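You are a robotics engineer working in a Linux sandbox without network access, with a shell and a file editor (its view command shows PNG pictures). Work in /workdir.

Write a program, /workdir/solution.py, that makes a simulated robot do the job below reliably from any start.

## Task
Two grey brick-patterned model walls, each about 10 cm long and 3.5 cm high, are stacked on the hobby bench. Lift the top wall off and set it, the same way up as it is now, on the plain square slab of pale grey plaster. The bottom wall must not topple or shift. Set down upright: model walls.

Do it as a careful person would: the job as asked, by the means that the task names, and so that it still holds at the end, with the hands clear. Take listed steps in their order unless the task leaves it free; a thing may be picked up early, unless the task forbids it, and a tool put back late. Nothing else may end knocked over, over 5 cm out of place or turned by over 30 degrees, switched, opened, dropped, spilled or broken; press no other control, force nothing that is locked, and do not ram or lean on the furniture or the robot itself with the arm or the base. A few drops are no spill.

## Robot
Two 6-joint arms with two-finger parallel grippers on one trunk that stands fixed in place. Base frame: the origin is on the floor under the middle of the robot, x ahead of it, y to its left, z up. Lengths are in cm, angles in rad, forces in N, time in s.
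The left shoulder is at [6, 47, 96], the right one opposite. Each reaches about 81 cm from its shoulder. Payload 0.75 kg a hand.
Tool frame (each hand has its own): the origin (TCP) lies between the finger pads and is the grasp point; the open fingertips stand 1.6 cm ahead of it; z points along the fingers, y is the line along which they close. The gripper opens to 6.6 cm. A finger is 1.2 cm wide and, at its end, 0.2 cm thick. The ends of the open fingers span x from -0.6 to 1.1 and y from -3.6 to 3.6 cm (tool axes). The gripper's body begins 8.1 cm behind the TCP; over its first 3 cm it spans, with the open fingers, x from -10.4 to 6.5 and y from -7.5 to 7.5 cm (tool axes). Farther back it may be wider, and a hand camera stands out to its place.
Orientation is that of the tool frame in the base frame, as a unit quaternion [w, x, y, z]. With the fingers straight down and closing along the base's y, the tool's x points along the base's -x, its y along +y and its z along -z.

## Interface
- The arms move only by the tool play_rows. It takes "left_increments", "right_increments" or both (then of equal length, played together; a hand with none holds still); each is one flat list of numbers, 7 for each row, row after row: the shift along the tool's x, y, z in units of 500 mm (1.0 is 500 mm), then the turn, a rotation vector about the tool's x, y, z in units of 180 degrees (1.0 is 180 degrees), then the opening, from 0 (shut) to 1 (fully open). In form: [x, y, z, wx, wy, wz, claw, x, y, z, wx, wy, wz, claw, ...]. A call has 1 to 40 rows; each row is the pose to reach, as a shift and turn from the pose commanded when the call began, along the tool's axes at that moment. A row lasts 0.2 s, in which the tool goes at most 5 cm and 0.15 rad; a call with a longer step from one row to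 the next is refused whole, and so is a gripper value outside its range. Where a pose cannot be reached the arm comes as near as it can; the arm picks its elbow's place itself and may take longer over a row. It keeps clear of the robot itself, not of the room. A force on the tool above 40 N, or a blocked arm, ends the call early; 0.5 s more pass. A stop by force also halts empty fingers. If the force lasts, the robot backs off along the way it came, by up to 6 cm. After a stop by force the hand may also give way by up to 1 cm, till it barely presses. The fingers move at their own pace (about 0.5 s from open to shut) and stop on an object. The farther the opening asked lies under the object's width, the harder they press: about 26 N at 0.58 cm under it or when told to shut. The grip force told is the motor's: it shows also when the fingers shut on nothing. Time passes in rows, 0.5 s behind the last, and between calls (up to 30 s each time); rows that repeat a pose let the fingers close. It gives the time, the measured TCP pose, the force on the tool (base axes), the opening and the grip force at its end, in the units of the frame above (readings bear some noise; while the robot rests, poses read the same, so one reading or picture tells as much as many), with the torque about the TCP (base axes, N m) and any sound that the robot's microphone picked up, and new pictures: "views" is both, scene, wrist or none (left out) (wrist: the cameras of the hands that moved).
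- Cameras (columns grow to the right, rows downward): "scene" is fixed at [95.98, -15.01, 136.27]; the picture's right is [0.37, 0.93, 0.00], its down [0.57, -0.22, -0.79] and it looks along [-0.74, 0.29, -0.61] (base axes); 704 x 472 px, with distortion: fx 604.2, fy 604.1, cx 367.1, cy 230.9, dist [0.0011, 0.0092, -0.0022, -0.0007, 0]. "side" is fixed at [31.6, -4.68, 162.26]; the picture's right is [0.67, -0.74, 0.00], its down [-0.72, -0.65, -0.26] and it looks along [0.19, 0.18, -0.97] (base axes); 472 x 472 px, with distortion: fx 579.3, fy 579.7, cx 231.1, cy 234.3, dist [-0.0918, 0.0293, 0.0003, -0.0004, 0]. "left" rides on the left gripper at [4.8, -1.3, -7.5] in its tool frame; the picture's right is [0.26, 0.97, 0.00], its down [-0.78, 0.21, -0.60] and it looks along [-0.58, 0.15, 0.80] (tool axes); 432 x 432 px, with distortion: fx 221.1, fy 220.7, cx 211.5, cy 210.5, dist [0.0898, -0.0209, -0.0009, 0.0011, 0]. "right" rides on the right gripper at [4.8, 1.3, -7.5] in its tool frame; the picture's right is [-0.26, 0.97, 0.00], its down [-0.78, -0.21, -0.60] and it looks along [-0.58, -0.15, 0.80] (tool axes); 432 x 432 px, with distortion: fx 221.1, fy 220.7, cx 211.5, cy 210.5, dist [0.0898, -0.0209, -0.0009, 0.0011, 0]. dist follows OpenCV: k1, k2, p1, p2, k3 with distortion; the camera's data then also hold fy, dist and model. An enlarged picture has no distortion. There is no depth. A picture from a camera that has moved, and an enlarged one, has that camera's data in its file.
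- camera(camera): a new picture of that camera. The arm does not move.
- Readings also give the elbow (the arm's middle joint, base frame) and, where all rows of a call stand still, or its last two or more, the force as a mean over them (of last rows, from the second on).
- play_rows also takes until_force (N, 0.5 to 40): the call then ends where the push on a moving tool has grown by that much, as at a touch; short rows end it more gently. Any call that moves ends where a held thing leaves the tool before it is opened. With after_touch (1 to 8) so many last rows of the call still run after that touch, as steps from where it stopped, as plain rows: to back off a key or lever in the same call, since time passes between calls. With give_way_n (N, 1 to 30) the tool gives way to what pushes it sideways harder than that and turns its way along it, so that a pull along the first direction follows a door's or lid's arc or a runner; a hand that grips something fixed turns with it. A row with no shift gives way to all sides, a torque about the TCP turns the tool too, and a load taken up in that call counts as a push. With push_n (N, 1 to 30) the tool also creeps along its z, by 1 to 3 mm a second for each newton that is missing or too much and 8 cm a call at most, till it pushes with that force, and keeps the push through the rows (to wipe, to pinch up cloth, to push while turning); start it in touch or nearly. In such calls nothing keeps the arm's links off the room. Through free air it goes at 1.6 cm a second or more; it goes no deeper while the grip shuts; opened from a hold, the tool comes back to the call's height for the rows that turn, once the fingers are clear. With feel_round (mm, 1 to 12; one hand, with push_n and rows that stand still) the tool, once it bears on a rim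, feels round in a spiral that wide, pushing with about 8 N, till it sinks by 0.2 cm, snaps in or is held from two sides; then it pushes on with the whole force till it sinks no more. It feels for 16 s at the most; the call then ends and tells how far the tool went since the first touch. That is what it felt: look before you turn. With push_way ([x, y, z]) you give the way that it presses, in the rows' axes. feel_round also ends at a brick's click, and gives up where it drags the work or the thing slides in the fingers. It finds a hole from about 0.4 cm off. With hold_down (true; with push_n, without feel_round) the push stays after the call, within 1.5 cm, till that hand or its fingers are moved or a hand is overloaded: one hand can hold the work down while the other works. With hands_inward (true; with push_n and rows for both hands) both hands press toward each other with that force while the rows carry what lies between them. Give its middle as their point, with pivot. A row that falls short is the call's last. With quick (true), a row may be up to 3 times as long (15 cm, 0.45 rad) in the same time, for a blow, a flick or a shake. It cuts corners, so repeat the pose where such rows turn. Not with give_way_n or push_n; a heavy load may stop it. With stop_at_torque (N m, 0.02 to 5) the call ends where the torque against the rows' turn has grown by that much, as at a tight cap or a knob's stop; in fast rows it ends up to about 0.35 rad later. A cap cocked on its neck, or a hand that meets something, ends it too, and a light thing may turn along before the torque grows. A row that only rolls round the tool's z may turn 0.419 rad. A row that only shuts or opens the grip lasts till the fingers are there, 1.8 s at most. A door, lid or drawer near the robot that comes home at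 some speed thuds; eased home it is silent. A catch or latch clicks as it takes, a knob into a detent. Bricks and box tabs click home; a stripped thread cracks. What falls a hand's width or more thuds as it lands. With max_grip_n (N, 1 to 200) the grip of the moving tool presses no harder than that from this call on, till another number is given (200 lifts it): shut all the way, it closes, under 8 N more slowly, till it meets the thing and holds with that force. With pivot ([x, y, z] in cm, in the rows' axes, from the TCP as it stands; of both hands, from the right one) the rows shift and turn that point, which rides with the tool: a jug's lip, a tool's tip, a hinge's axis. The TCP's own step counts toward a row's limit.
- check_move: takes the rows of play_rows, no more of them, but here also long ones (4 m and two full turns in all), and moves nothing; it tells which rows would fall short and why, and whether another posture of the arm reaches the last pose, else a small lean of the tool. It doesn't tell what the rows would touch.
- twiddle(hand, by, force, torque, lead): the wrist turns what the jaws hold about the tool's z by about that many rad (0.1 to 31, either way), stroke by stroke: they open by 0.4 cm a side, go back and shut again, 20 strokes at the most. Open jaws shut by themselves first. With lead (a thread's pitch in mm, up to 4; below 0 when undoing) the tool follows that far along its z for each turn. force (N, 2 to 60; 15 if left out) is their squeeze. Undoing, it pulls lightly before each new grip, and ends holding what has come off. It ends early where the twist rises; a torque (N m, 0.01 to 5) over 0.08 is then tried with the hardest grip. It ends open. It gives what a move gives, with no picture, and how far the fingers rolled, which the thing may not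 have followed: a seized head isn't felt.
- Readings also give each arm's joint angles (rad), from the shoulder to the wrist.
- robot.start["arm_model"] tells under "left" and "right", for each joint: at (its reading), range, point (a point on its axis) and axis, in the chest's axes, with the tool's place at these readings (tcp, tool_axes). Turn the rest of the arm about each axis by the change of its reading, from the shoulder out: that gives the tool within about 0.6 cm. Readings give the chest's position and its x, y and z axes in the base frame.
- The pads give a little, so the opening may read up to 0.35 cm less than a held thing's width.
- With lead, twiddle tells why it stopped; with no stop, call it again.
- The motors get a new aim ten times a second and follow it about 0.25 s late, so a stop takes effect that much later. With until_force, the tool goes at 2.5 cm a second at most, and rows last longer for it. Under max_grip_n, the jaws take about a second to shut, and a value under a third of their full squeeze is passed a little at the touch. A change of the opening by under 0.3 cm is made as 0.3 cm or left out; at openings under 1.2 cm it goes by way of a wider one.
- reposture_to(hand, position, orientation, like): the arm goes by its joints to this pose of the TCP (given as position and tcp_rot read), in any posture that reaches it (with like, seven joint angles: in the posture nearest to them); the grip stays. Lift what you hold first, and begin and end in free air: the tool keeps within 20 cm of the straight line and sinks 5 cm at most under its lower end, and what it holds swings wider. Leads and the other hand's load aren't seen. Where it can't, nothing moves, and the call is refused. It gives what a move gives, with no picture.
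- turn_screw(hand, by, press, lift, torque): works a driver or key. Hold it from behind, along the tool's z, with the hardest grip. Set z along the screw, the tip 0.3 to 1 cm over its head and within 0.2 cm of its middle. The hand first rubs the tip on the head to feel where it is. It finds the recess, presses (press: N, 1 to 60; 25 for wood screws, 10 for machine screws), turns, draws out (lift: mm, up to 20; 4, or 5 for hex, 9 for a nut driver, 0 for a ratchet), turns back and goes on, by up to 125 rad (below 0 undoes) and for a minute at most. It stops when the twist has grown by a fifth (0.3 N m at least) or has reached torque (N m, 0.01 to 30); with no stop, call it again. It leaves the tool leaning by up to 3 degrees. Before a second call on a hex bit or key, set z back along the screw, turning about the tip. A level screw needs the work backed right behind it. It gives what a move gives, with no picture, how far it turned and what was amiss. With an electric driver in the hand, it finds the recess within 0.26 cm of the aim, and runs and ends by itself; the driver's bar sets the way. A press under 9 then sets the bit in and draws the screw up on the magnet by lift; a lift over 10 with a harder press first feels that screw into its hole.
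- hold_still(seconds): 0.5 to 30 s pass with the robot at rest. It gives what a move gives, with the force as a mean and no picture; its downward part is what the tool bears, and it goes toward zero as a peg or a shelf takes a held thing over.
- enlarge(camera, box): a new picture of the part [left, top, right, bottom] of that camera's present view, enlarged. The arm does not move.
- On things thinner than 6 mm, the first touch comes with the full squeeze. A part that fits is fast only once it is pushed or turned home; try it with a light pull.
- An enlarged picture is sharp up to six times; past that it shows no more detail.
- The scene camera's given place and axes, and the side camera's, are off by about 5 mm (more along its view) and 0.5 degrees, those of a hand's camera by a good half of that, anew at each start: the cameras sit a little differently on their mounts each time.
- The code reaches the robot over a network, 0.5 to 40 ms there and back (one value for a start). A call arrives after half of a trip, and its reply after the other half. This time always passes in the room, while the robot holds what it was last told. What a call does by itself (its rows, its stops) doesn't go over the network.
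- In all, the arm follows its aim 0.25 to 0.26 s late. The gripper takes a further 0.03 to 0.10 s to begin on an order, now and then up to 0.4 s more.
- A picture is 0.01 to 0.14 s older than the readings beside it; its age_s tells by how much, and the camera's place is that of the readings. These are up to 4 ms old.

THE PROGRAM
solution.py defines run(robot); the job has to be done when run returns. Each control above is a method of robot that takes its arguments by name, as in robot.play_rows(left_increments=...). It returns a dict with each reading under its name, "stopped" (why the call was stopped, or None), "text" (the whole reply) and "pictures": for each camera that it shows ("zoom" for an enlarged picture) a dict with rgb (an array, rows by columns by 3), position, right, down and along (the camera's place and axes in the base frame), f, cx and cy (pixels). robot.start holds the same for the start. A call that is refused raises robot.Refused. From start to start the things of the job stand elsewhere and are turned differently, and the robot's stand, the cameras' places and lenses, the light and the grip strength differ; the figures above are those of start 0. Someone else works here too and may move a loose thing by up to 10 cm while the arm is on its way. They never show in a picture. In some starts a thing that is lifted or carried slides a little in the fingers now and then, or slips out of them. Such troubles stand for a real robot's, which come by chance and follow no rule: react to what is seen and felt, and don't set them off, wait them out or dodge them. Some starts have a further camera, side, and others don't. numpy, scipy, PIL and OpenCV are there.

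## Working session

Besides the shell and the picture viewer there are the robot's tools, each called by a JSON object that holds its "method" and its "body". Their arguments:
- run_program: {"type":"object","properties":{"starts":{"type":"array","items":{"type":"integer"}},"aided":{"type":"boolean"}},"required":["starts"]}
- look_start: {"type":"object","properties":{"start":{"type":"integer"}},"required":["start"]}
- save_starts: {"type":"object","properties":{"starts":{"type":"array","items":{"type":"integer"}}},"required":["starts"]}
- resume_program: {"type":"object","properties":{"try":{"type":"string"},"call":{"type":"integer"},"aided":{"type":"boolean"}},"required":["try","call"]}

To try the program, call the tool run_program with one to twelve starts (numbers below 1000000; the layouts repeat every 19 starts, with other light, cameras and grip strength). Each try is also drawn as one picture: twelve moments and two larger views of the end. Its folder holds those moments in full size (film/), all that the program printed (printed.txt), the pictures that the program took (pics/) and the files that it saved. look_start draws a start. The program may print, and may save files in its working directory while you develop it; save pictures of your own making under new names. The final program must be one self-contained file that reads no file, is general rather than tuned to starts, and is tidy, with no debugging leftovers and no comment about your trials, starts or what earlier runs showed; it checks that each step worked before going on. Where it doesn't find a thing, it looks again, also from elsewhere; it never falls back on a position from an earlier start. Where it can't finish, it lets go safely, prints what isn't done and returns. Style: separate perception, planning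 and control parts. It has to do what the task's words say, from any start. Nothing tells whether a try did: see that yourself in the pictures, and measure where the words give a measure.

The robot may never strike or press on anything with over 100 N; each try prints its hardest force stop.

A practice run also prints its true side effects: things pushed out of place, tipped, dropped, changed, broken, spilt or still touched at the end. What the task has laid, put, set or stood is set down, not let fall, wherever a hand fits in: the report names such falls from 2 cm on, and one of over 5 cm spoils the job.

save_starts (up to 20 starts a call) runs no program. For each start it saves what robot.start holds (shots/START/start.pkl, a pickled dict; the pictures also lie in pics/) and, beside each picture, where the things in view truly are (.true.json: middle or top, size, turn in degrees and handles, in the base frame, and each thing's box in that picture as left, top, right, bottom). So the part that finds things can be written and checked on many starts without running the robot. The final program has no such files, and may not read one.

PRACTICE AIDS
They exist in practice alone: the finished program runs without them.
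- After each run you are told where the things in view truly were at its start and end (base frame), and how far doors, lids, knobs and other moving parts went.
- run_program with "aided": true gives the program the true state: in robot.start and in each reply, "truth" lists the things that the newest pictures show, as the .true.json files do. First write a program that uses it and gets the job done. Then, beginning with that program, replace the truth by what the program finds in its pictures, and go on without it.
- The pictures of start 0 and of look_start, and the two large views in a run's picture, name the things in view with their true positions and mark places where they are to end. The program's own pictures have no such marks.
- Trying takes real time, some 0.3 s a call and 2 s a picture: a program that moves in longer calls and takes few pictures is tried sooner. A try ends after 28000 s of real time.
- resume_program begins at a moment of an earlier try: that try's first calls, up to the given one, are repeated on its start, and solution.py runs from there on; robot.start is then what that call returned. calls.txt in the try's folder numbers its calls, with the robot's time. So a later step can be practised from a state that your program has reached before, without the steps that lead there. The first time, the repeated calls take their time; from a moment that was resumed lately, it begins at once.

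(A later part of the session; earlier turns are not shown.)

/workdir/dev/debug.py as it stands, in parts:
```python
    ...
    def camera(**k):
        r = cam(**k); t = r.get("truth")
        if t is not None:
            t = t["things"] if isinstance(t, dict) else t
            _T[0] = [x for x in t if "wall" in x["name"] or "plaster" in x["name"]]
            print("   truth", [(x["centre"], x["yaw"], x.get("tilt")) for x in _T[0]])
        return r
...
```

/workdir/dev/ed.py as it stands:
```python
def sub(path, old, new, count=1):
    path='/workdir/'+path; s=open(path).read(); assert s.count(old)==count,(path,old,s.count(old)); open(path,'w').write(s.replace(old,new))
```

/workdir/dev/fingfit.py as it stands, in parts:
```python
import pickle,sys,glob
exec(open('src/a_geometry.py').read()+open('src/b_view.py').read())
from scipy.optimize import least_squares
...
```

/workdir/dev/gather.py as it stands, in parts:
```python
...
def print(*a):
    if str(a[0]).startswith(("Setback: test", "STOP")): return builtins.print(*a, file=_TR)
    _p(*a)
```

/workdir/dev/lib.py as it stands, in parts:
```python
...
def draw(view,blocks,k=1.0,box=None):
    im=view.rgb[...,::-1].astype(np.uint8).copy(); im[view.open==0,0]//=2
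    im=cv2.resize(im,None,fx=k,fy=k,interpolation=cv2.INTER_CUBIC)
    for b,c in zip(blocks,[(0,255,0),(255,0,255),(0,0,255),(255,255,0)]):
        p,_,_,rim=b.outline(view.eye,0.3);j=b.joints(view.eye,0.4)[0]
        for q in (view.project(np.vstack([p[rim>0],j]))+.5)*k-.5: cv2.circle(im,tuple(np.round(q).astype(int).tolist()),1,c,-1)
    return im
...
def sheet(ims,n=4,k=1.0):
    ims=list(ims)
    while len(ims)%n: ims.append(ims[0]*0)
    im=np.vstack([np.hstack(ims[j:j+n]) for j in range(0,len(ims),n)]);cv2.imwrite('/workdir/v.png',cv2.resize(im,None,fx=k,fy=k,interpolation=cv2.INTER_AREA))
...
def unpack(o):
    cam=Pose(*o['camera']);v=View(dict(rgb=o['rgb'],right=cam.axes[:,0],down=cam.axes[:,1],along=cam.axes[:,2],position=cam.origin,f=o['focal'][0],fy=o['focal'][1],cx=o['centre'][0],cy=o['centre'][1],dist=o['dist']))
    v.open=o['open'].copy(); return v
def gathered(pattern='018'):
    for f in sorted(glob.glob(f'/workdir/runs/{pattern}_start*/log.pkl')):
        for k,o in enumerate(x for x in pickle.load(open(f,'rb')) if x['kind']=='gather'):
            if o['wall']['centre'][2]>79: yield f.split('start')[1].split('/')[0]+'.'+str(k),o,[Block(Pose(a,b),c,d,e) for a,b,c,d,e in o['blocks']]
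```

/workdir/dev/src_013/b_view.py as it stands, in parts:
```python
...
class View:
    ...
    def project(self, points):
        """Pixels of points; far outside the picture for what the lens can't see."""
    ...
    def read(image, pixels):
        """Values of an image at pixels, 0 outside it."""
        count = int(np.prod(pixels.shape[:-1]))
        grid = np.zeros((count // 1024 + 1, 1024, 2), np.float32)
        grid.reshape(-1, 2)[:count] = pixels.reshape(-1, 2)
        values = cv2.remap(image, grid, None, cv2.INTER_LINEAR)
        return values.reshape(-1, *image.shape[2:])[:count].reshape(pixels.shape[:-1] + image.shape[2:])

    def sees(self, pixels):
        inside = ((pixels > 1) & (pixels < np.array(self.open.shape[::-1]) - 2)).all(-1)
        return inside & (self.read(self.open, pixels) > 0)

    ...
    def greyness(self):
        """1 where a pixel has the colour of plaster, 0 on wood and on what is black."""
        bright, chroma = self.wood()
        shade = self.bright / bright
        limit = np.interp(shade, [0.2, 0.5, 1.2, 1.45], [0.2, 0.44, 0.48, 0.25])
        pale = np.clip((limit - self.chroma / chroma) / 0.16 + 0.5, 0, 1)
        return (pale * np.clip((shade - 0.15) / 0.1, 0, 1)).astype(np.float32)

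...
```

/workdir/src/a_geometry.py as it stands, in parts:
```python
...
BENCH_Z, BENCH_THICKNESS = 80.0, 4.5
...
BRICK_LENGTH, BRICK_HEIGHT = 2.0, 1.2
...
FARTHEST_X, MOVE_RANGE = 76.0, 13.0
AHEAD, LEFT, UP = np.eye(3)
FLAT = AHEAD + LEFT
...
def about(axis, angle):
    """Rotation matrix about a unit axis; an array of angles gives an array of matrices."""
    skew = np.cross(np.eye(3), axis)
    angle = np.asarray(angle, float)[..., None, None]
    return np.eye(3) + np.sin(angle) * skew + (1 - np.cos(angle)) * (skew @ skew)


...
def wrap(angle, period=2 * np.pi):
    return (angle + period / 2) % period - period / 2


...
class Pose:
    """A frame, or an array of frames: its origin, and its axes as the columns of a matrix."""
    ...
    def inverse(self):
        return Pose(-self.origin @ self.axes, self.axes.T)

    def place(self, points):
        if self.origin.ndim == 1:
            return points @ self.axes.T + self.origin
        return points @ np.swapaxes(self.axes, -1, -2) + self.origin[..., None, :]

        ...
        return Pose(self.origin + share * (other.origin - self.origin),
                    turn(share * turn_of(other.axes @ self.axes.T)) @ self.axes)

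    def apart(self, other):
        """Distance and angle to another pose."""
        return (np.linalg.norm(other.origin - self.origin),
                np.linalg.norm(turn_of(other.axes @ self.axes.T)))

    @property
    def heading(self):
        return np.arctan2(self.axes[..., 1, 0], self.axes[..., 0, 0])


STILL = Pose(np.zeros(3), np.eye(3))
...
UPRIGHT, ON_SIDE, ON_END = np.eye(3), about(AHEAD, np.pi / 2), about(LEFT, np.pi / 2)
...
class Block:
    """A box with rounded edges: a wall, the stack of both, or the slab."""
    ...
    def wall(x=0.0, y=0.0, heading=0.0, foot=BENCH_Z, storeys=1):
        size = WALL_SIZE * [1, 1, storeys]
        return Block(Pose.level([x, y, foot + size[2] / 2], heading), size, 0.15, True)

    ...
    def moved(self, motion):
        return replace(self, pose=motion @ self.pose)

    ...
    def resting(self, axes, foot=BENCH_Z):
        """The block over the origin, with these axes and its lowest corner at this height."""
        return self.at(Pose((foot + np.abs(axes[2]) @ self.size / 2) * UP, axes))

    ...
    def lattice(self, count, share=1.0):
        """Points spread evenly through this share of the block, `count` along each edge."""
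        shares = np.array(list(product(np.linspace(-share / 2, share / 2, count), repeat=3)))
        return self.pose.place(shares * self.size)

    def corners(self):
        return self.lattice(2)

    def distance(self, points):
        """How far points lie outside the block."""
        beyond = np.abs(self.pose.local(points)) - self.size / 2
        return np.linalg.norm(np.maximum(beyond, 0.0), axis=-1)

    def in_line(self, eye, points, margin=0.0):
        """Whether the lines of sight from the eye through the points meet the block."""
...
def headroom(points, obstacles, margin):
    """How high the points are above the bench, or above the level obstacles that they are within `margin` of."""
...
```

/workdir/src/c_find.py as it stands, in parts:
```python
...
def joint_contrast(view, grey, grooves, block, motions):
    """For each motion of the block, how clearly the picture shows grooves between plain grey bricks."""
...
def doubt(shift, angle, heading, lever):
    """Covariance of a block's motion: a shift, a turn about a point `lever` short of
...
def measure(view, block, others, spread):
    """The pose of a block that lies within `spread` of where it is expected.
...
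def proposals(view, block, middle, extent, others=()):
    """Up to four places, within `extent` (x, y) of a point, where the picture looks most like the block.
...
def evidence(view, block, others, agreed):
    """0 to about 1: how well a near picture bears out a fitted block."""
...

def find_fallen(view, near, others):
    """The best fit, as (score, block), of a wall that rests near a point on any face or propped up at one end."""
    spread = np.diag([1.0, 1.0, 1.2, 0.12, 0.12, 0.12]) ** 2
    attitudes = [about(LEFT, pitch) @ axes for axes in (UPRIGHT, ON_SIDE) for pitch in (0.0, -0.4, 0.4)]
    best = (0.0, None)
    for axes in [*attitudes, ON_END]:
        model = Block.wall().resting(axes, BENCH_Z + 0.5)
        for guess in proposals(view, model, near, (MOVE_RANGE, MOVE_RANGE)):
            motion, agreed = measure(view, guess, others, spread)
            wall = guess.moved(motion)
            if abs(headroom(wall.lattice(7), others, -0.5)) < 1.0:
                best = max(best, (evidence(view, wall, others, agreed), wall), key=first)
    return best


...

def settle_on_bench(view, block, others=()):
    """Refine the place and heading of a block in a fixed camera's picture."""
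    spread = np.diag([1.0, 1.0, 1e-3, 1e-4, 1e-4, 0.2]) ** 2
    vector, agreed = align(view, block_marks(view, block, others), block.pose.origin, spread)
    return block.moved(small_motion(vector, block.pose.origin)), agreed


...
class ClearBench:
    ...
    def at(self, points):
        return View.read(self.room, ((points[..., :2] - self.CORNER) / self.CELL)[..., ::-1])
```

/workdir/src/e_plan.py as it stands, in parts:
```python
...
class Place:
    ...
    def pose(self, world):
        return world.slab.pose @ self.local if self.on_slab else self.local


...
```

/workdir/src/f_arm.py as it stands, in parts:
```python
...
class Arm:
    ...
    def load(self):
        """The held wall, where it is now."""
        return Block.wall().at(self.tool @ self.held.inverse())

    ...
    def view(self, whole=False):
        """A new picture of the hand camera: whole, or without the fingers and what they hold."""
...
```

```bash
cd /workdir && cat > dev/t9.py <<'E'
exec(open('/workdir/dev/lib.py').read())
R=pickle.load(open('/workdir/dev/t8.pkl','rb')); S={n:(o,B) for n,o,B in gathered()}
ims=[]
for r in R:
    o,B=S[r['name']]; t=o['wall']; tb=min([x for x in o['truth'] if 'wall' in x['name'] and x['centre']!=t['centre']] or [None],key=lambda x:0)
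    c=np.array(t['centre']); tilt=t.get('tilt') or 0
    def true(x):
        w=Block.wall().at(Pose(*x['pose'])); up=np.argmax(abs(w.pose.axes[2]))
        want=2 if abs(tilt-90)>45 else 0 if c[2]>84.5 else 1
        return up==want and np.linalg.norm((w.pose.origin-c)[:2])<2.8 and abs(w.pose.origin[2]-c[2])<1.2 and (up==0 or abs(wrap(w.pose.heading-np.radians(t['yaw']),np.pi))<.2)
    ok=[x for x in r['out'] if abs(x['head'])<1.3 and x['cover']<.85]
    sc=lambda x:x['ev']+x['jc']
    f=lambda x:'-' if x is None else '%-7s ev %.2f ag %.2f jc %.2f head %4.1f cov %.2f'%(x['tag'],x['ev'],x['ag'],x['jc'],x['head'],x['cover'])
    T=max([x for x in r['out'] if true(x)],key=sc,default=None); F=max([x for x in ok if not true(x)],key=sc,default=None)
    best=max(ok,key=sc,default=None)
    print('%-5s %-5s %s T %s | F %s'%(r['name'],r['cam'],'ok ' if best and true(best) else 'BAD',f(T),f(F)))
E
python3 dev/t9.py
```

```text
10.0  scene ok  T bench0  ev 0.90 ag 0.71 jc 0.27 head  0.2 cov 0.00 | F bench2  ev 0.72 ag 0.51 jc 0.23 head -1.0 cov 0.00
10.0  side  BAD T bench0  ev 0.94 ag 0.75 jc 0.19 head -0.0 cov 0.00 | F bench2  ev 0.81 ag 0.66 jc 0.58 head -0.3 cov 0.00
10.0  left  ok  T bench0  ev 0.92 ag 0.72 jc 0.20 head  0.0 cov 0.00 | F prop1   ev 0.79 ag 0.53 jc 0.22 head  0.4 cov 0.00
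12.0  scene ok  T prop1   ev 1.04 ag 1.00 jc 1.16 head  0.3 cov 0.00 | F bench0  ev 0.77 ag 0.60 jc 0.41 head -0.5 cov 0.00
12.0  side  ok  T bench1  ev 1.05 ag 1.00 jc 1.15 head -0.2 cov 0.00 | F bench0  ev 0.92 ag 0.78 jc 0.76 head -1.0 cov 0.00
12.0  right ok  T bench1  ev 0.95 ag 0.97 jc 0.67 head -0.4 cov 0.00 | F bench0  ev 0.84 ag 0.82 jc 0.26 head -0.6 cov 0.00
13.0  scene ok  T bench1  ev 0.84 ag 0.88 jc 0.99 head -0.1 cov 0.00 | F prop1   ev 0.74 ag 0.70 jc 0.66 head  0.0 cov 0.00
13.0  side  ok  T bench1  ev 1.06 ag 1.00 jc 1.19 head  0.2 cov 0.00 | F prop1   ev 1.06 ag 0.99 jc 1.18 head  0.9 cov 0.00
13.0  right ok  T bench1  ev 0.88 ag 0.92 jc 0.35 head -0.2 cov 0.00 | F bench0  ev 0.83 ag 0.79 jc 0.16 head -1.0 cov 0.00
13.1  scene ok  T bench0  ev 0.77 ag 0.84 jc 0.36 head  0.3 cov 0.00 | F prop0   ev 0.73 ag 0.78 jc 0.33 head  1.2 cov 0.00
13.1  side  ok  T prop0   ev 0.93 ag 0.97 jc 0.50 head  1.0 cov 0.00 | F bench2  ev 0.68 ag 0.49 jc 0.51 head -0.4 cov 0.00
13.1  left  BAD T - | F on11    ev 0.53 ag 0.33 jc 0.29 head -1.1 cov 0.85
14.0  scene ok  T prop0   ev 0.82 ag 0.89 jc 0.48 head  0.3 cov 0.02 | F on10    ev 0.55 ag 0.56 jc 0.31 head -1.0 cov 0.80
14.0  side  BAD T bench0  ev 1.03 ag 0.99 jc 0.60 head -0.1 cov 0.00 | F prop0   ev 0.99 ag 0.98 jc 1.20 head  0.8 cov 0.00
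14.0  right BAD T bench0  ev 0.89 ag 0.70 jc 0.26 head  0.1 cov 0.01 | F bench2  ev 0.68 ag 0.52 jc 0.49 head -0.8 cov 0.00
14.1  scene ok  T bench0  ev 0.99 ag 0.95 jc 0.39 head -0.5 cov 0.00 | F prop0   ev 0.92 ag 0.84 jc 0.43 head  1.0 cov 0.00
14.1  side  ok  T bench0  ev 0.88 ag 0.86 jc 1.06 head -1.6 cov 0.00 | F on10    ev 0.73 ag 0.74 jc 0.74 head -0.6 cov 0.80
14.1  right ok  T bench0  ev 1.01 ag 0.95 jc 0.67 head -0.7 cov 0.00 | F bench2  ev 0.81 ag 0.71 jc 0.44 head -0.6 cov 0.00
16.0  scene ok  T bench1  ev 0.91 ag 0.95 jc 1.07 head -0.1 cov 0.00 | F prop1   ev 0.88 ag 0.92 jc 1.06 head  0.8 cov 0.00
16.0  side  ok  T bench1  ev 1.05 ag 1.00 jc 1.20 head -0.2 cov 0.00 | F prop1   ev 1.04 ag 0.98 jc 1.15 head  0.3 cov 0.00
16.0  left  ok  T bench1  ev 1.06 ag 1.00 jc 1.07 head -0.1 cov 0.00 | F prop0   ev 0.68 ag 0.45 jc 0.33 head  0.9 cov 0.00
16.1  scene ok  T bench2  ev 0.88 ag 0.95 jc 0.77 head  0.1 cov 0.00 | F on10    ev 0.65 ag 0.68 jc 0.37 head -0.5 cov 0.80
16.1  side  ok  T bench2  ev 1.05 ag 1.00 jc 1.04 head -0.1 cov 0.00 | F prop1   ev 0.42 ag 0.41 jc 0.44 head  0.0 cov 0.00
16.1  left  ok  T bench2  ev 1.04 ag 0.99 jc 1.16 head -0.2 cov 0.04 | F prop1   ev 0.73 ag 0.58 jc 0.83 head -0.2 cov 0.00
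17.0  scene ok  T bench1  ev 0.88 ag 0.93 jc 1.06 head -0.2 cov 0.00 | F prop1   ev 0.85 ag 0.90 jc 0.46 head  0.0 cov 0.00
17.0  side  ok  T bench1  ev 1.01 ag 0.98 jc 1.20 head -0.8 cov 0.00 | F prop1   ev 0.97 ag 0.98 jc 1.16 head  0.4 cov 0.00
17.0  left  ok  T bench1  ev 1.07 ag 1.00 jc 1.06 head -0.2 cov 0.00 | F prop0   ev 0.68 ag 0.45 jc 0.37 head  0.6 cov 0.00
17.1  scene ok  T bench1  ev 0.91 ag 0.93 jc 0.93 head -0.2 cov 0.00 | F prop1   ev 0.83 ag 0.76 jc 0.57 head  0.3 cov 0.00
17.1  side  ok  T bench1  ev 0.95 ag 0.98 jc 1.16 head -0.1 cov 0.00 | F prop1   ev 0.95 ag 1.00 jc 1.08 head  0.2 cov 0.00
17.1  left  ok  T bench1  ev 1.07 ag 1.00 jc 1.16 head -0.2 cov 0.03 | F prop1   ev 0.96 ag 0.84 jc 0.87 head -0.6 cov 0.05
17.2  scene BAD T - | F on01    ev 0.60 ag 0.31 jc 0.20 head -1.0 cov 0.00
17.2  side  BAD T - | F bench1  ev 1.00 ag 0.97 jc 1.14 head -0.8 cov 0.00
17.2  left  ok  T bench1  ev 1.05 ag 1.00 jc 1.02 head -0.2 cov 0.00 | F bench2  ev 0.70 ag 0.53 jc 0.55 head -0.9 cov 0.00
17.3  scene BAD T prop1   ev 0.74 ag 0.63 jc 0.55 head -0.2 cov 0.00 | F on01    ev 0.71 ag 0.60 jc 0.69 head  0.2 cov 0.00
17.3  side  ok  T prop1   ev 1.00 ag 0.96 jc 1.17 head -0.1 cov 0.00 | F on01    ev 0.62 ag 0.43 jc 0.58 head -0.4 cov 0.00
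17.3  right ok  T prop1   ev 1.00 ag 0.94 jc 1.15 head -0.5 cov 0.00 | F on01    ev 0.68 ag 0.56 jc 0.67 head -0.0 cov 0.00
18.0  scene ok  T prop1   ev 0.98 ag 0.96 jc 0.93 head  1.0 cov 0.00 | F prop1   ev 0.98 ag 0.97 jc 0.91 head  1.2 cov 0.00
18.0  side  BAD T bench1  ev 1.02 ag 0.98 jc 1.06 head -0.1 cov 0.00 | F prop1   ev 1.02 ag 0.98 jc 1.07 head  0.8 cov 0.00
18.0  right ok  T prop1   ev 1.07 ag 1.00 jc 1.19 head  0.6 cov 0.02 | F bench0  ev 0.76 ag 0.55 jc 0.48 head -0.4 cov 0.00
18.1  scene ok  T bench1  ev 0.95 ag 0.92 jc 0.70 head -0.1 cov 0.05 | F prop1   ev 0.73 ag 0.63 jc 0.35 head -0.0 cov 0.00
18.1  side  ok  T bench1  ev 1.01 ag 0.95 jc 1.15 head -0.1 cov 0.00 | F prop1   ev 0.94 ag 0.87 jc 1.12 head  1.2 cov 0.00
18.1  left  ok  T bench1  ev 0.95 ag 0.81 jc 1.18 head -0.0 cov 0.00 | F on01    ev 0.70 ag 0.42 jc 0.19 head -0.1 cov 0.00
18.2  scene ok  T prop1   ev 0.99 ag 0.94 jc 0.83 head  1.0 cov 0.00 | F prop0   ev 0.70 ag 0.49 jc 0.18 head -0.3 cov 0.00
18.2  side  ok  T bench1  ev 1.05 ag 0.98 jc 1.02 head  0.2 cov 0.00 | F prop1   ev 1.04 ag 0.96 jc 0.99 head  0.8 cov 0.00
18.2  left  ok  T on11    ev 1.06 ag 0.99 jc 0.99 head  0.5 cov 0.00 | F prop0   ev 0.70 ag 0.48 jc 0.28 head  0.6 cov 0.00
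18.3  scene ok  T bench2  ev 0.99 ag 0.94 jc 0.99 head  0.0 cov 0.00 | F bench2  ev 0.99 ag 0.93 jc 0.91 head -1.0 cov 0.00
18.3  side  ok  T bench2  ev 0.98 ag 0.89 jc 0.45 head  0.0 cov 0.00 | F on10    ev 0.63 ag 0.61 jc 0.45 head -0.5 cov 0.81
18.3  right ok  T bench2  ev 1.04 ag 1.00 jc 0.50 head  0.2 cov 0.00 | F bench0  ev 0.64 ag 0.48 jc 0.54 head -0.8 cov 0.00
2.0   scene BAD T - | F prop0   ev 0.53 ag 0.43 jc 0.18 head -0.7 cov 0.00
2.0   side  ok  T bench1  ev 1.06 ag 1.00 jc 1.16 head -0.3 cov 0.00 | F bench0  ev 0.94 ag 0.77 jc 0.72 head -1.0 cov 0.00
2.0   left  ok  T bench1  ev 1.03 ag 0.95 jc 1.19 head -0.2 cov 0.01 | F prop0   ev 0.67 ag 0.41 jc 0.32 head  0.4 cov 0.01
4.0   scene BAD T - | F bench2  ev 0.64 ag 0.53 jc 0.39 head -1.2 cov 0.64
4.0   side  BAD T - | F on11    ev 0.63 ag 0.43 jc 0.52 head -1.2 cov 0.48
4.0   left  BAD T - | F bench2  ev 0.48 ag 0.40 jc 0.42 head -0.3 cov 0.49
4.1   scene ok  T bench0  ev 0.92 ag 0.89 jc 0.70 head -0.1 cov 0.02 | F prop1   ev 0.59 ag 0.47 jc 0.31 head -1.1 cov 0.18
4.1   side  ok  T prop0   ev 0.85 ag 0.76 jc 0.37 head  0.5 cov 0.02 | F prop0   ev 0.83 ag 0.73 jc 0.39 head  1.0 cov 0.02
4.1   left  ok  T bench0  ev 0.88 ag 0.72 jc 0.28 head -0.1 cov 0.06 | F bench2  ev 0.56 ag 0.36 jc 0.25 head -0.2 cov 0.31
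4.2   scene ok  T on00    ev 0.99 ag 0.98 jc 1.09 head  0.1 cov 0.00 | F bench0  ev 0.94 ag 0.88 jc 1.03 head -1.3 cov 0.00
4.2   side  ok  T on00    ev 0.94 ag 0.94 jc 0.30 head -0.1 cov 0.00 | F on01    ev 0.58 ag 0.29 jc 0.34 head -0.5 cov 0.00
4.2   right ok  T on00    ev 0.77 ag 0.62 jc 0.84 head  0.2 cov 0.00 | F prop0   ev 0.54 ag 0.42 jc 0.42 head -0.3 cov 0.00
4.3   scene ok  T on00    ev 1.00 ag 1.00 jc 1.14 head  0.0 cov 0.00 | F prop1   ev 0.70 ag 0.50 jc 0.66 head -0.8 cov 0.00
4.3   side  ok  T on00    ev 0.94 ag 0.93 jc 0.27 head  0.3 cov 0.00 | F on01    ev 0.58 ag 0.28 jc 0.16 head -0.4 cov 0.00
4.3   right BAD T - | F on11    ev 0.71 ag 0.55 jc 0.12 head -0.2 cov 0.27
7.0   scene BAD T prop1   ev 1.05 ag 0.99 jc 1.16 head  0.7 cov 0.00 | F prop1   ev 1.05 ag 1.00 jc 1.16 head  1.3 cov 0.00
7.0   side  ok  T bench1  ev 1.05 ag 1.00 jc 1.20 head -0.3 cov 0.00 | F on01    ev 0.81 ag 0.79 jc 0.94 head -0.5 cov 0.00
7.0   right ok  T prop1   ev 1.05 ag 1.00 jc 1.15 head  0.3 cov 0.00 | F bench0  ev 0.73 ag 0.51 jc 0.44 head -0.4 cov 0.00
8.0   scene ok  T bench1  ev 0.95 ag 0.99 jc 1.08 head -0.0 cov 0.00 | F bench0  ev 1.01 ag 0.98 jc 0.42 head -0.9 cov 0.00
8.0   side  ok  T bench1  ev 0.96 ag 1.00 jc 1.20 head -0.5 cov 0.00 | F bench2  ev 0.76 ag 0.71 jc 0.94 head -0.4 cov 0.00
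8.0   left  ok  T prop1   ev 1.06 ag 0.97 jc 1.08 head -0.0 cov 0.00 | F bench0  ev 0.84 ag 0.64 jc 0.64 head -1.1 cov 0.00
9.0   scene ok  T bench1  ev 0.89 ag 0.89 jc 1.02 head -0.2 cov 0.12 | F prop1   ev 0.83 ag 0.80 jc 0.90 head  0.8 cov 0.13
9.0   side  ok  T prop1   ev 1.05 ag 1.00 jc 1.20 head -0.0 cov 0.00 | F bench0  ev 0.93 ag 0.77 jc 0.81 head -0.9 cov 0.00
9.0   left  ok  T bench1  ev 0.94 ag 0.98 jc 1.04 head -0.6 cov 0.03 | F prop0   ev 0.64 ag 0.48 jc 0.43 head  0.3 cov 0.03
```

```bash
cd /workdir && cat > dev/t10.py <<'E'
exec(open('/workdir/dev/lib.py').read())
R=pickle.load(open('/workdir/dev/t8.pkl','rb')); S={n:(o,B) for n,o,B in gathered()}
ims=[]
for r in R:
    if r['name']+r['cam'][:2] not in sys.argv[1:]: continue
    o,B=S[r['name']]; v=unpack([z for c,f,z in o['views'] if c==r['cam']][0]); print(r['name'],r['cam'],'moved cam',r['camera'][0]-v.eye); v.camera=Pose(*r['camera'])
    xs=sorted(r['out'],key=lambda x:-x['ev']-.2*x['jc'])
    for x in xs[:4]: print('   %-7s ev %.2f ag %.2f jc %.2f head %4.1f cov %.2f'%(x['tag'],x['ev'],x['ag'],x['jc'],x['head'],x['cover']),x['pose'][0],x['pose'][1][2])
    im=draw(v,[B[1],B[2],Block.wall().at(Pose(*xs[0]['pose']))]); h,w=im.shape[:2]; m=min(h,w)
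    ims.append(cv2.resize(im[(h-m)//2:(h+m)//2,(w-m)//2:(w+m)//2],(430,430)))
sheet(ims,3)
E
python3 dev/t10.py 4.0sc 4.0si 4.0le 17.2si 14.0si 4.3ri
```

```text
14.0 side moved cam [ 0.2  -0.16  0.38]
   bench0  ev 1.03 ag 1.00 jc 1.20 head -3.6 cov 1.00 [53.22  9.92 81.77] [-0.  0.  1.]
   bench0  ev 1.03 ag 1.00 jc 1.20 head -3.7 cov 1.00 [53.23  9.93 81.66] [-0.  0.  1.]
   prop0   ev 1.03 ag 1.00 jc 1.20 head -2.7 cov 1.00 [53.11  9.84 82.67] [-0.    0.01  1.  ]
   prop0   ev 0.99 ag 0.98 jc 1.20 head  0.8 cov 0.00 [57.38  4.04 83.12] [0.11 0.01 0.99]
17.2 side moved cam [-1.56  0.01  0.03]
   prop1   ev 1.01 ag 0.98 jc 1.11 head  1.1 cov 0.00 [53.1  -4.39 82.46] [-0.05  1.    0.02]
   bench1  ev 1.00 ag 0.97 jc 1.14 head -0.8 cov 0.00 [52.9  -5.1  80.66] [0.06 1.   0.05]
   prop1   ev 1.00 ag 1.00 jc 1.05 head -0.5 cov 0.00 [52.99 -5.07 81.83] [-0.23  0.97  0.07]
   prop1   ev 1.00 ag 0.97 jc 1.02 head  1.8 cov 0.00 [53.11 -3.93 83.2 ] [0.02 1.   0.09]
4.0 scene moved cam [ 0.2  -0.03 -0.49]
   bench0  ev 1.00 ag 1.00 jc 1.18 head -3.7 cov 1.00 [58.35  7.16 81.81] [-0.03  0.01  1.  ]
   prop0   ev 0.99 ag 0.99 jc 1.17 head -2.8 cov 1.00 [58.58  8.81 82.78] [-0.05  0.    1.  ]
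   on10    ev 0.98 ag 1.00 jc 1.16 head -2.2 cov 1.00 [58.74 10.03 83.5 ] [-0.05 -0.    1.  ]
   on10    ev 0.96 ag 0.96 jc 1.03 head -1.0 cov 1.00 [59.03 12.12 84.72] [-0.07 -0.01  1.  ]
4.0 side moved cam [ 0.1  -0.02 -1.27]
   prop0   ev 1.04 ag 1.00 jc 0.57 head -2.7 cov 1.00 [58.64  7.23 82.76] [-0.01  0.01  1.  ]
   bench0  ev 1.03 ag 0.99 jc 0.55 head -3.4 cov 1.00 [58.42  7.07 82.07] [-0.01  0.01  1.  ]
   prop0   ev 1.02 ag 0.96 jc 0.59 head -2.5 cov 1.00 [58.73  7.33 83.03] [-0.04  0.    1.  ]
   on10    ev 0.97 ag 0.94 jc 0.59 head -0.9 cov 1.00 [59.35  7.85 84.94] [-0.09 -0.02  1.  ]
4.0 left moved cam [ 0.92  0.09 -1.8 ]
   bench0  ev 0.88 ag 0.83 jc 0.65 head -3.4 cov 1.00 [58.07  7.18 82.15] [-0.03 -0.03  1.  ]
   prop0   ev 0.71 ag 0.55 jc 0.25 head -3.2 cov 0.66 [56.29  9.41 82.7 ] [-0.11  0.05  0.99]
   prop0   ev 0.69 ag 0.48 jc 0.00 head  1.9 cov 0.00 [71.41 16.52 83.99] [0.05 0.03 1.  ]
   on11    ev 0.62 ag 0.42 jc 0.21 head  4.6 cov 0.70 [55.03  9.95 85.77] [-0.01  1.   -0.01]
4.3 right moved cam [-0.42 -0.59  0.11]
   on01    ev 0.72 ag 0.40 jc 0.22 head -1.9 cov 0.00 [ 62.15 -10.45  82.39] [-0.29  0.96  0.03]
   bench2  ev 0.73 ag 0.43 jc 0.16 head -2.1 cov 0.00 [ 60.16 -12.37  84.9 ] [-0.99  0.08  0.13]
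   bench1  ev 0.71 ag 0.37 jc 0.19 head -2.9 cov 0.00 [63.04 -9.7  80.71] [-0.22  0.98  0.01]
   on11    ev 0.71 ag 0.55 jc 0.12 head -0.2 cov 0.27 [61.14  4.31 84.38] [-0.05  0.99  0.1 ]
```

View /workdir/v.png

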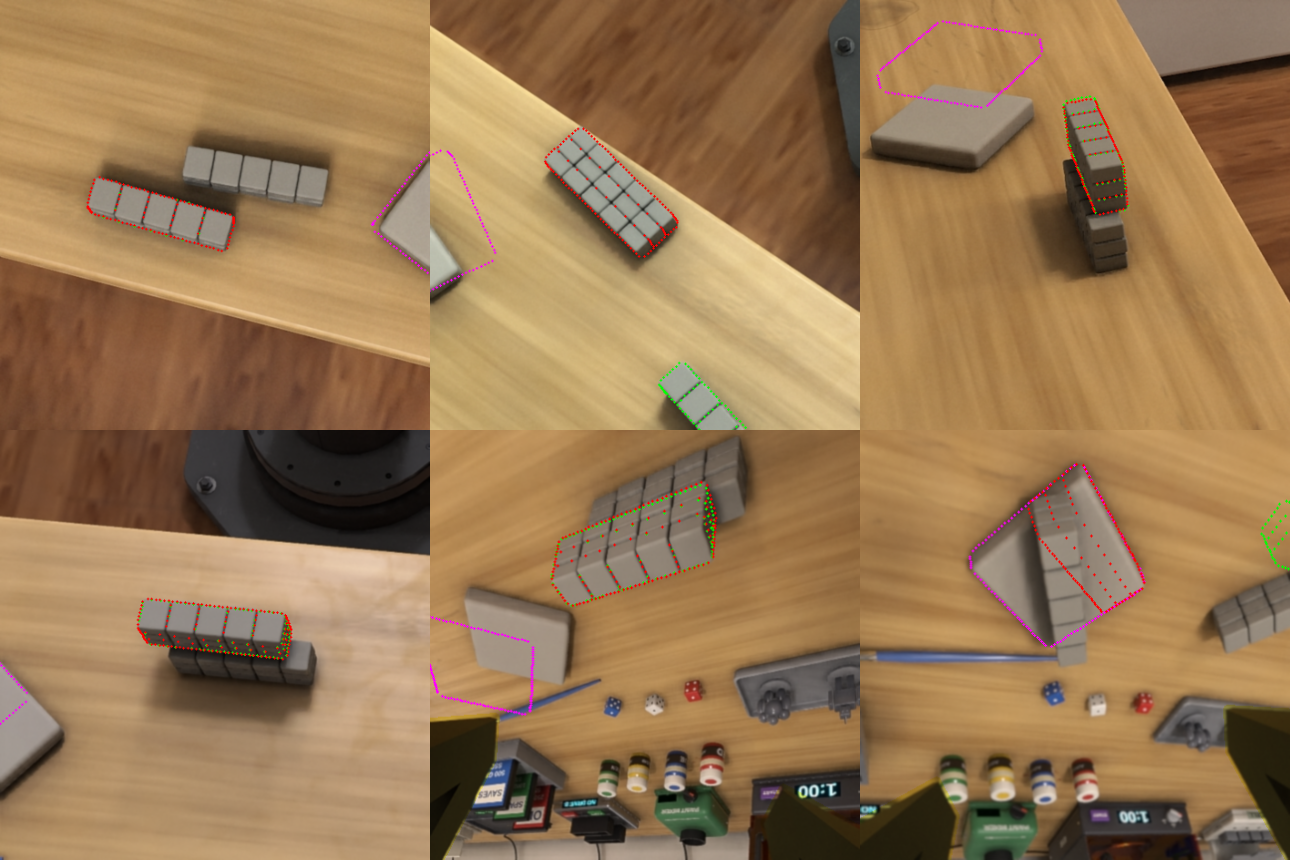

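```bash
cd /workdir && cp -r src dev/src_018 && python3 - <<'E'
import sys,re; sys.path.insert(0,'dev')
from ed import sub
s=open('src/c_find.py').read()
a=s.index('def find_fallen'); b=s.index('def settle_on_bench')
s=s[:a]+'''def register(view, blocks):
    """Correct a camera's pose by the known blocks that its picture shows."""
    for block in blocks:
        others = [other for other in blocks if other is not block]
        motion, agreed = measure(view, block, others, doubt(0.8, 0.04, 0.03, block.pose.origin - view.eye))
        if evidence(view, block.moved(motion), others, agreed) > 0.65:
            view.camera = motion.inverse() @ view.camera


def resting_guesses(view, near, others):
    """Rough poses of a wall near a point, with their spreads: flat on the bench or on a block, or propped up."""
    flat, propped = np.diag([1.0, 1.0, 1e-3, 1e-4, 1e-4, 0.12]) ** 2, np.diag([1.0, 1.0, 0.6, 0.1, 0.1, 0.12]) ** 2
    around = near, (MOVE_RANGE, MOVE_RANGE)
    cases = [(axes, BENCH_Z, around, flat) for axes in (UPRIGHT, ON_SIDE, ON_END)]
    for axes, side in product((UPRIGHT, ON_SIDE), (0, 1)):
        cases.append((axes, others[side].top, (others[side].pose.origin, (5.0, 5.0)), flat))
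        cases.append((about(LEFT, 0.6 * side - 0.3) @ axes, BENCH_Z, around, propped))
    cases += [(about(AHEAD, roll), BENCH_Z, around, propped) for roll in (-0.8, 0.8)]
    return [(guess, spread) for axes, foot, region, spread in cases
            for guess in proposals(view, Block.wall().resting(axes, foot), *region, others)]


def can_rest(wall, others):
    """Whether a wall lies flat on something, or leans on a block, without being inside one."""
    points, foot = wall.lattice(7), wall.corners()[:, 2].min()
    if wall.level:
        borne = headroom((wall.pose.origin * FLAT + foot * UP)[None], others, 0.6) < 0.5
    else:
        borne = foot < BENCH_Z + 0.8 and min(block.distance(points).min() for block in others) < 0.8
    return borne and headroom(points, others, -0.6) > -0.8


def find_fallen(view, near, base, slab):
    """The best fit, as (score, block), of the top wall near a point, however it may have come to rest."""
    grey, grooves, others = view.greyness(), view.grooves(), [base, slab]
    best = (0.0, None)
    for guess, spread in resting_guesses(view, near, others):
        motion, agreed = measure(view, guess, others, spread)
        wall = guess.moved(motion)
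        body = wall.lattice(5, 0.9)
        apart = base.in_line(view.eye, body, 0.2).mean() < 0.85
        if apart and view.sees(view.project(body)).mean() > 0.6 and can_rest(wall, others):
            joints = np.mean(joint_contrast(view, grey, grooves, wall, STILL[None]))
            score = evidence(view, wall, others, agreed) + 0.15 * joints - 0.05 * (not wall.level)
            best = max(best, (score, wall), key=first)
    return best


def relief(view, wall):
    """One long face of the wall is flat; on the other, every second brick stands out, which shows on the upper
    face and along its edge.  Returns near 1 if that is the face toward the wall's y, near -1 if not, 0 if unclear."""
    half, rises = wall.size / 2, wall.pose.axes[2]
    up = np.argmax(np.abs(rises))
    if up == 0:
        return 0.0
    points = np.zeros((5, 20, 48, 3))
    points[..., 0] = BRICK_LENGTH * (np.arange(-2, 3)[:, None] + np.linspace(-0.475, 0.475, 20))[..., None]
    points[..., 3 - up] = np.linspace(-1, 1, 48) * (half[3 - up] + 0.3)
    points[..., up] = np.sign(rises[up]) * (half[up] - 0.05)
    pixels = view.project(wall.pose.place(points))
    if not view.sees(pixels).all():
        return 0.0
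    bricks = view.read(view.rgb, pixels)
    steps = np.diff(bricks, axis=0) * np.reshape([1, -1, 1, -1], (4, 1, 1, 1)) / bricks.mean()
    by_turns = np.maximum(np.maximum(steps.min(0), -steps.max(0)), 0.0)
    one_edge, inner, inner_too, other_edge = np.sqrt((by_turns ** 2).mean((0, 2))).reshape(4, 12).mean(1)
    if up == 2:
        return np.tanh((other_edge - one_edge) / 0.015)
    return np.sign(rises[1]) * np.tanh(np.log((inner + inner_too + 1e-4) / 0.018))


def with_top_side(wall, before, likeness_of_faces):
    """The wall looks much the same either way up.  Its ends are taken not to have changed places since its former
    pose.  Its top is then told by the relief, on the same side of its frame as before (1) or the other (-1),
    or, where that is unclear (0), it is where the shortest turn has brought it."""
    flips = np.array([[1, 1, 1], [1, -1, -1], [-1, 1, -1], [-1, -1, 1]])
    merits = flips @ ((before.axes * wall.pose.axes).sum(0) * [3.0, 0.5, 0.5] + 2.0 * likeness_of_faces * LEFT)
    return wall.at(Pose(wall.pose.origin, wall.pose.axes * flips[np.argmax(merits)]))


'''+s[b:]
open('src/c_find.py','w').write(s)
sub('src/a_geometry.py','''    @property
    def on_side(self):
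        return np.argmax(np.abs(self.pose.axes[2])) == 1
''','''    @property
    def level(self):
        return np.abs(self.pose.axes[2]).max() > 0.99999
''')
E
cat > dev/t8.py <<'E'
exec(open('/workdir/dev/lib.py').read())
from multiprocessing import Pool
def job(a):
    name,cam,z,B,t=a; t0=time.time(); v=unpack(z); last,base,slab=B
    register(v,[slab,base]); score,w=find_fallen(v,last.pose.origin,base,slab)
    return dict(name=name,cam=cam,camera=(v.camera.origin,v.camera.axes),score=score,pose=w and (w.pose.origin,w.pose.axes),t=time.time()-t0)
if __name__=='__main__':
    A=[(name,cam,z,B,o['wall']) for name,o,B in gathered() for cam,full,z in o['views']]
    with Pool(2) as p: R=p.map(job,A,1)
    pickle.dump(R,open('/workdir/dev/t8.pkl','wb')); print(np.mean([r['t'] for r in R],0))
E
cat > dev/t9.py <<'E'
exec(open('/workdir/dev/lib.py').read())
R=pickle.load(open('/workdir/dev/t8.pkl','rb')); S={n:(o,B) for n,o,B in gathered()}
rows={}
for r in R:
    o,B=S[r['name']]; t=o['wall']; c=np.array(t['centre']); tilt=t.get('tilt') or 0
    if not r['pose']: rows.setdefault(r['name'],[]).append(r['cam'][:2]+' none'+' '*27); continue
    v=unpack([z for k,f,z in o['views'] if k==r['cam']][0]); v.camera=Pose(*r['camera'])
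    w=Block.wall().at(Pose(*r['pose'])); up=np.argmax(abs(w.pose.axes[2]))
    want=2 if abs(tilt-90)>45 else 0 if c[2]>84.5 else 1
    ok=up==want and np.linalg.norm((w.pose.origin-c)[:2])<3.2 and abs(w.pose.origin[2]-c[2])<1.0 and (up==0 or abs(wrap(w.pose.heading-np.radians(t['yaw']),np.pi))<.2)
    rel=relief(v,w); d=rel*w.pose.axes[:,1]
    rows.setdefault(r['name'],[]).append('%s %s %.2f %s dz %4.1f rel %5.2f'%(r['cam'][:2],'ok ' if ok else 'BAD',r['score'],'flat' if w.level else 'prop',w.pose.origin[2]-c[2],d[2] if up==1 else -d[0]))
for k,v in rows.items(): print('%-5s %3d'%(k,S[k][0]['wall'].get('tilt') or 0),' | '.join(v))
E
time OMP_NUM_THREADS=1 python3 dev/t8.py && python3 dev/t9.py
```

```text
Still running in the background as job /tmp/bash_jobs.1000/11d4bde9827d (pid 6464).
```

```bash
cd /workdir; cat /tmp/bash_jobs.1000/11d4bde9827d/stdout | tail -120; cat /tmp/bash_jobs.1000/11d4bde9827d/stderr | tail
```

```text
17.791700194279354
10.0  180 sc ok  0.97 flat dz  0.0 rel -0.78 | si ok  0.98 flat dz  0.0 rel -0.98 | le ok  0.94 flat dz  0.0 rel -0.50
12.0   90 sc ok  1.19 flat dz -0.0 rel -0.19 | si ok  1.22 flat dz -0.0 rel -0.62 | ri ok  1.06 flat dz -0.0 rel  0.00
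13.0   90 sc ok  1.00 flat dz  0.0 rel -0.45 | si ok  1.24 flat dz -0.0 rel  0.00 | ri BAD 0.44 flat dz  3.6 rel -0.93
13.1    0 sc ok  0.79 flat dz  0.0 rel -0.00 | si ok  0.80 flat dz -0.0 rel -0.00 | le BAD 0.50 flat dz  3.6 rel  0.61
14.0    0 sc ok  0.94 prop dz  0.2 rel  0.30 | si ok  1.10 flat dz -0.0 rel  0.95 | ri ok  0.92 flat dz  0.0 rel  0.79
14.1   11 sc ok  0.95 prop dz  0.2 rel  0.63 | si ok  1.09 prop dz -0.0 rel  0.71 | ri ok  1.07 prop dz  0.1 rel  0.46
16.0   90 sc ok  1.07 flat dz -0.0 rel -0.42 | si ok  1.23 flat dz -0.0 rel -0.83 | le ok  1.21 flat dz -0.0 rel -0.75
16.1   90 sc ok  1.00 flat dz  0.0 rel  0.00 | si ok  1.21 flat dz -0.0 rel  0.00 | le ok  1.22 flat dz  0.0 rel  0.00
17.0   90 sc BAD 0.83 flat dz  0.7 rel -0.00 | si ok  1.19 flat dz -0.0 rel -0.91 | le ok  1.23 flat dz -0.0 rel -0.85
17.1   90 sc ok  1.05 flat dz -0.0 rel  0.00 | si ok  1.13 flat dz -0.0 rel -0.98 | le ok  1.24 flat dz -0.0 rel -0.23
17.2   90 sc BAD 0.60 flat dz  1.8 rel  0.00 | si BAD 1.18 flat dz  0.0 rel  0.90 | le ok  1.20 flat dz -0.0 rel  0.98
17.3   90 sc ok  0.78 prop dz  0.2 rel  0.00 | si ok  1.12 prop dz  0.1 rel  0.92 | ri ok  1.12 prop dz -0.3 rel  0.93
18.0   90 sc ok  1.12 flat dz  0.0 rel  0.99 | si ok  1.18 flat dz  0.0 rel  0.93 | ri ok  1.25 flat dz -0.0 rel  0.94
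18.1   90 sc ok  1.04 flat dz  0.0 rel  0.99 | si ok  1.18 flat dz  0.0 rel  0.95 | le ok  1.16 flat dz  0.0 rel  0.93
18.2   90 sc ok  1.12 flat dz  0.0 rel  0.98 | si ok  1.20 flat dz  0.0 rel  0.89 | le ok  1.19 flat dz  0.0 rel  0.97
18.3   90 sc ok  0.99 flat dz -0.0 rel  0.00 | si ok  1.05 flat dz -0.0 rel  0.00 | ri ok  1.03 flat dz  0.0 rel  0.00
2.0    90 sc none                            | si ok  1.23 flat dz -0.0 rel -0.71 | le ok  1.21 flat dz -0.0 rel -0.37
4.0     0 sc BAD 0.78 prop dz -2.4 rel  0.06 | si BAD 0.72 prop dz -2.1 rel -0.69 | le BAD 0.51 prop dz -2.3 rel -0.00
4.1     0 sc ok  1.01 flat dz -0.0 rel  0.81 | si ok  0.91 flat dz -0.0 rel  0.61 | le ok  0.91 flat dz -0.0 rel  0.99
4.2     0 sc ok  1.15 flat dz  0.0 rel  0.31 | si ok  0.98 flat dz -0.4 rel  0.34 | ri ok  0.95 flat dz -0.0 rel  0.17
4.3     0 sc ok  1.13 flat dz -0.0 rel  0.29 | si ok  0.98 flat dz  0.0 rel  0.39 | ri BAD 0.59 flat dz -0.7 rel  0.61
7.0    90 sc ok  1.22 flat dz -0.0 rel  0.95 | si ok  1.21 flat dz -0.0 rel  0.89 | ri ok  1.18 flat dz  0.0 rel  0.95
8.0    90 sc ok  1.11 flat dz -0.0 rel -0.81 | si ok  1.16 flat dz -0.0 rel -0.07 | le ok  1.22 flat dz -0.0 rel -0.71
9.0    90 sc ok  1.04 flat dz -0.0 rel -0.34 | si ok  1.22 flat dz -0.0 rel -0.60 | le ok  1.09 flat dz -0.0 rel  0.00

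real	10m41.279s
user	20m34.382s
sys	0m35.255s
```

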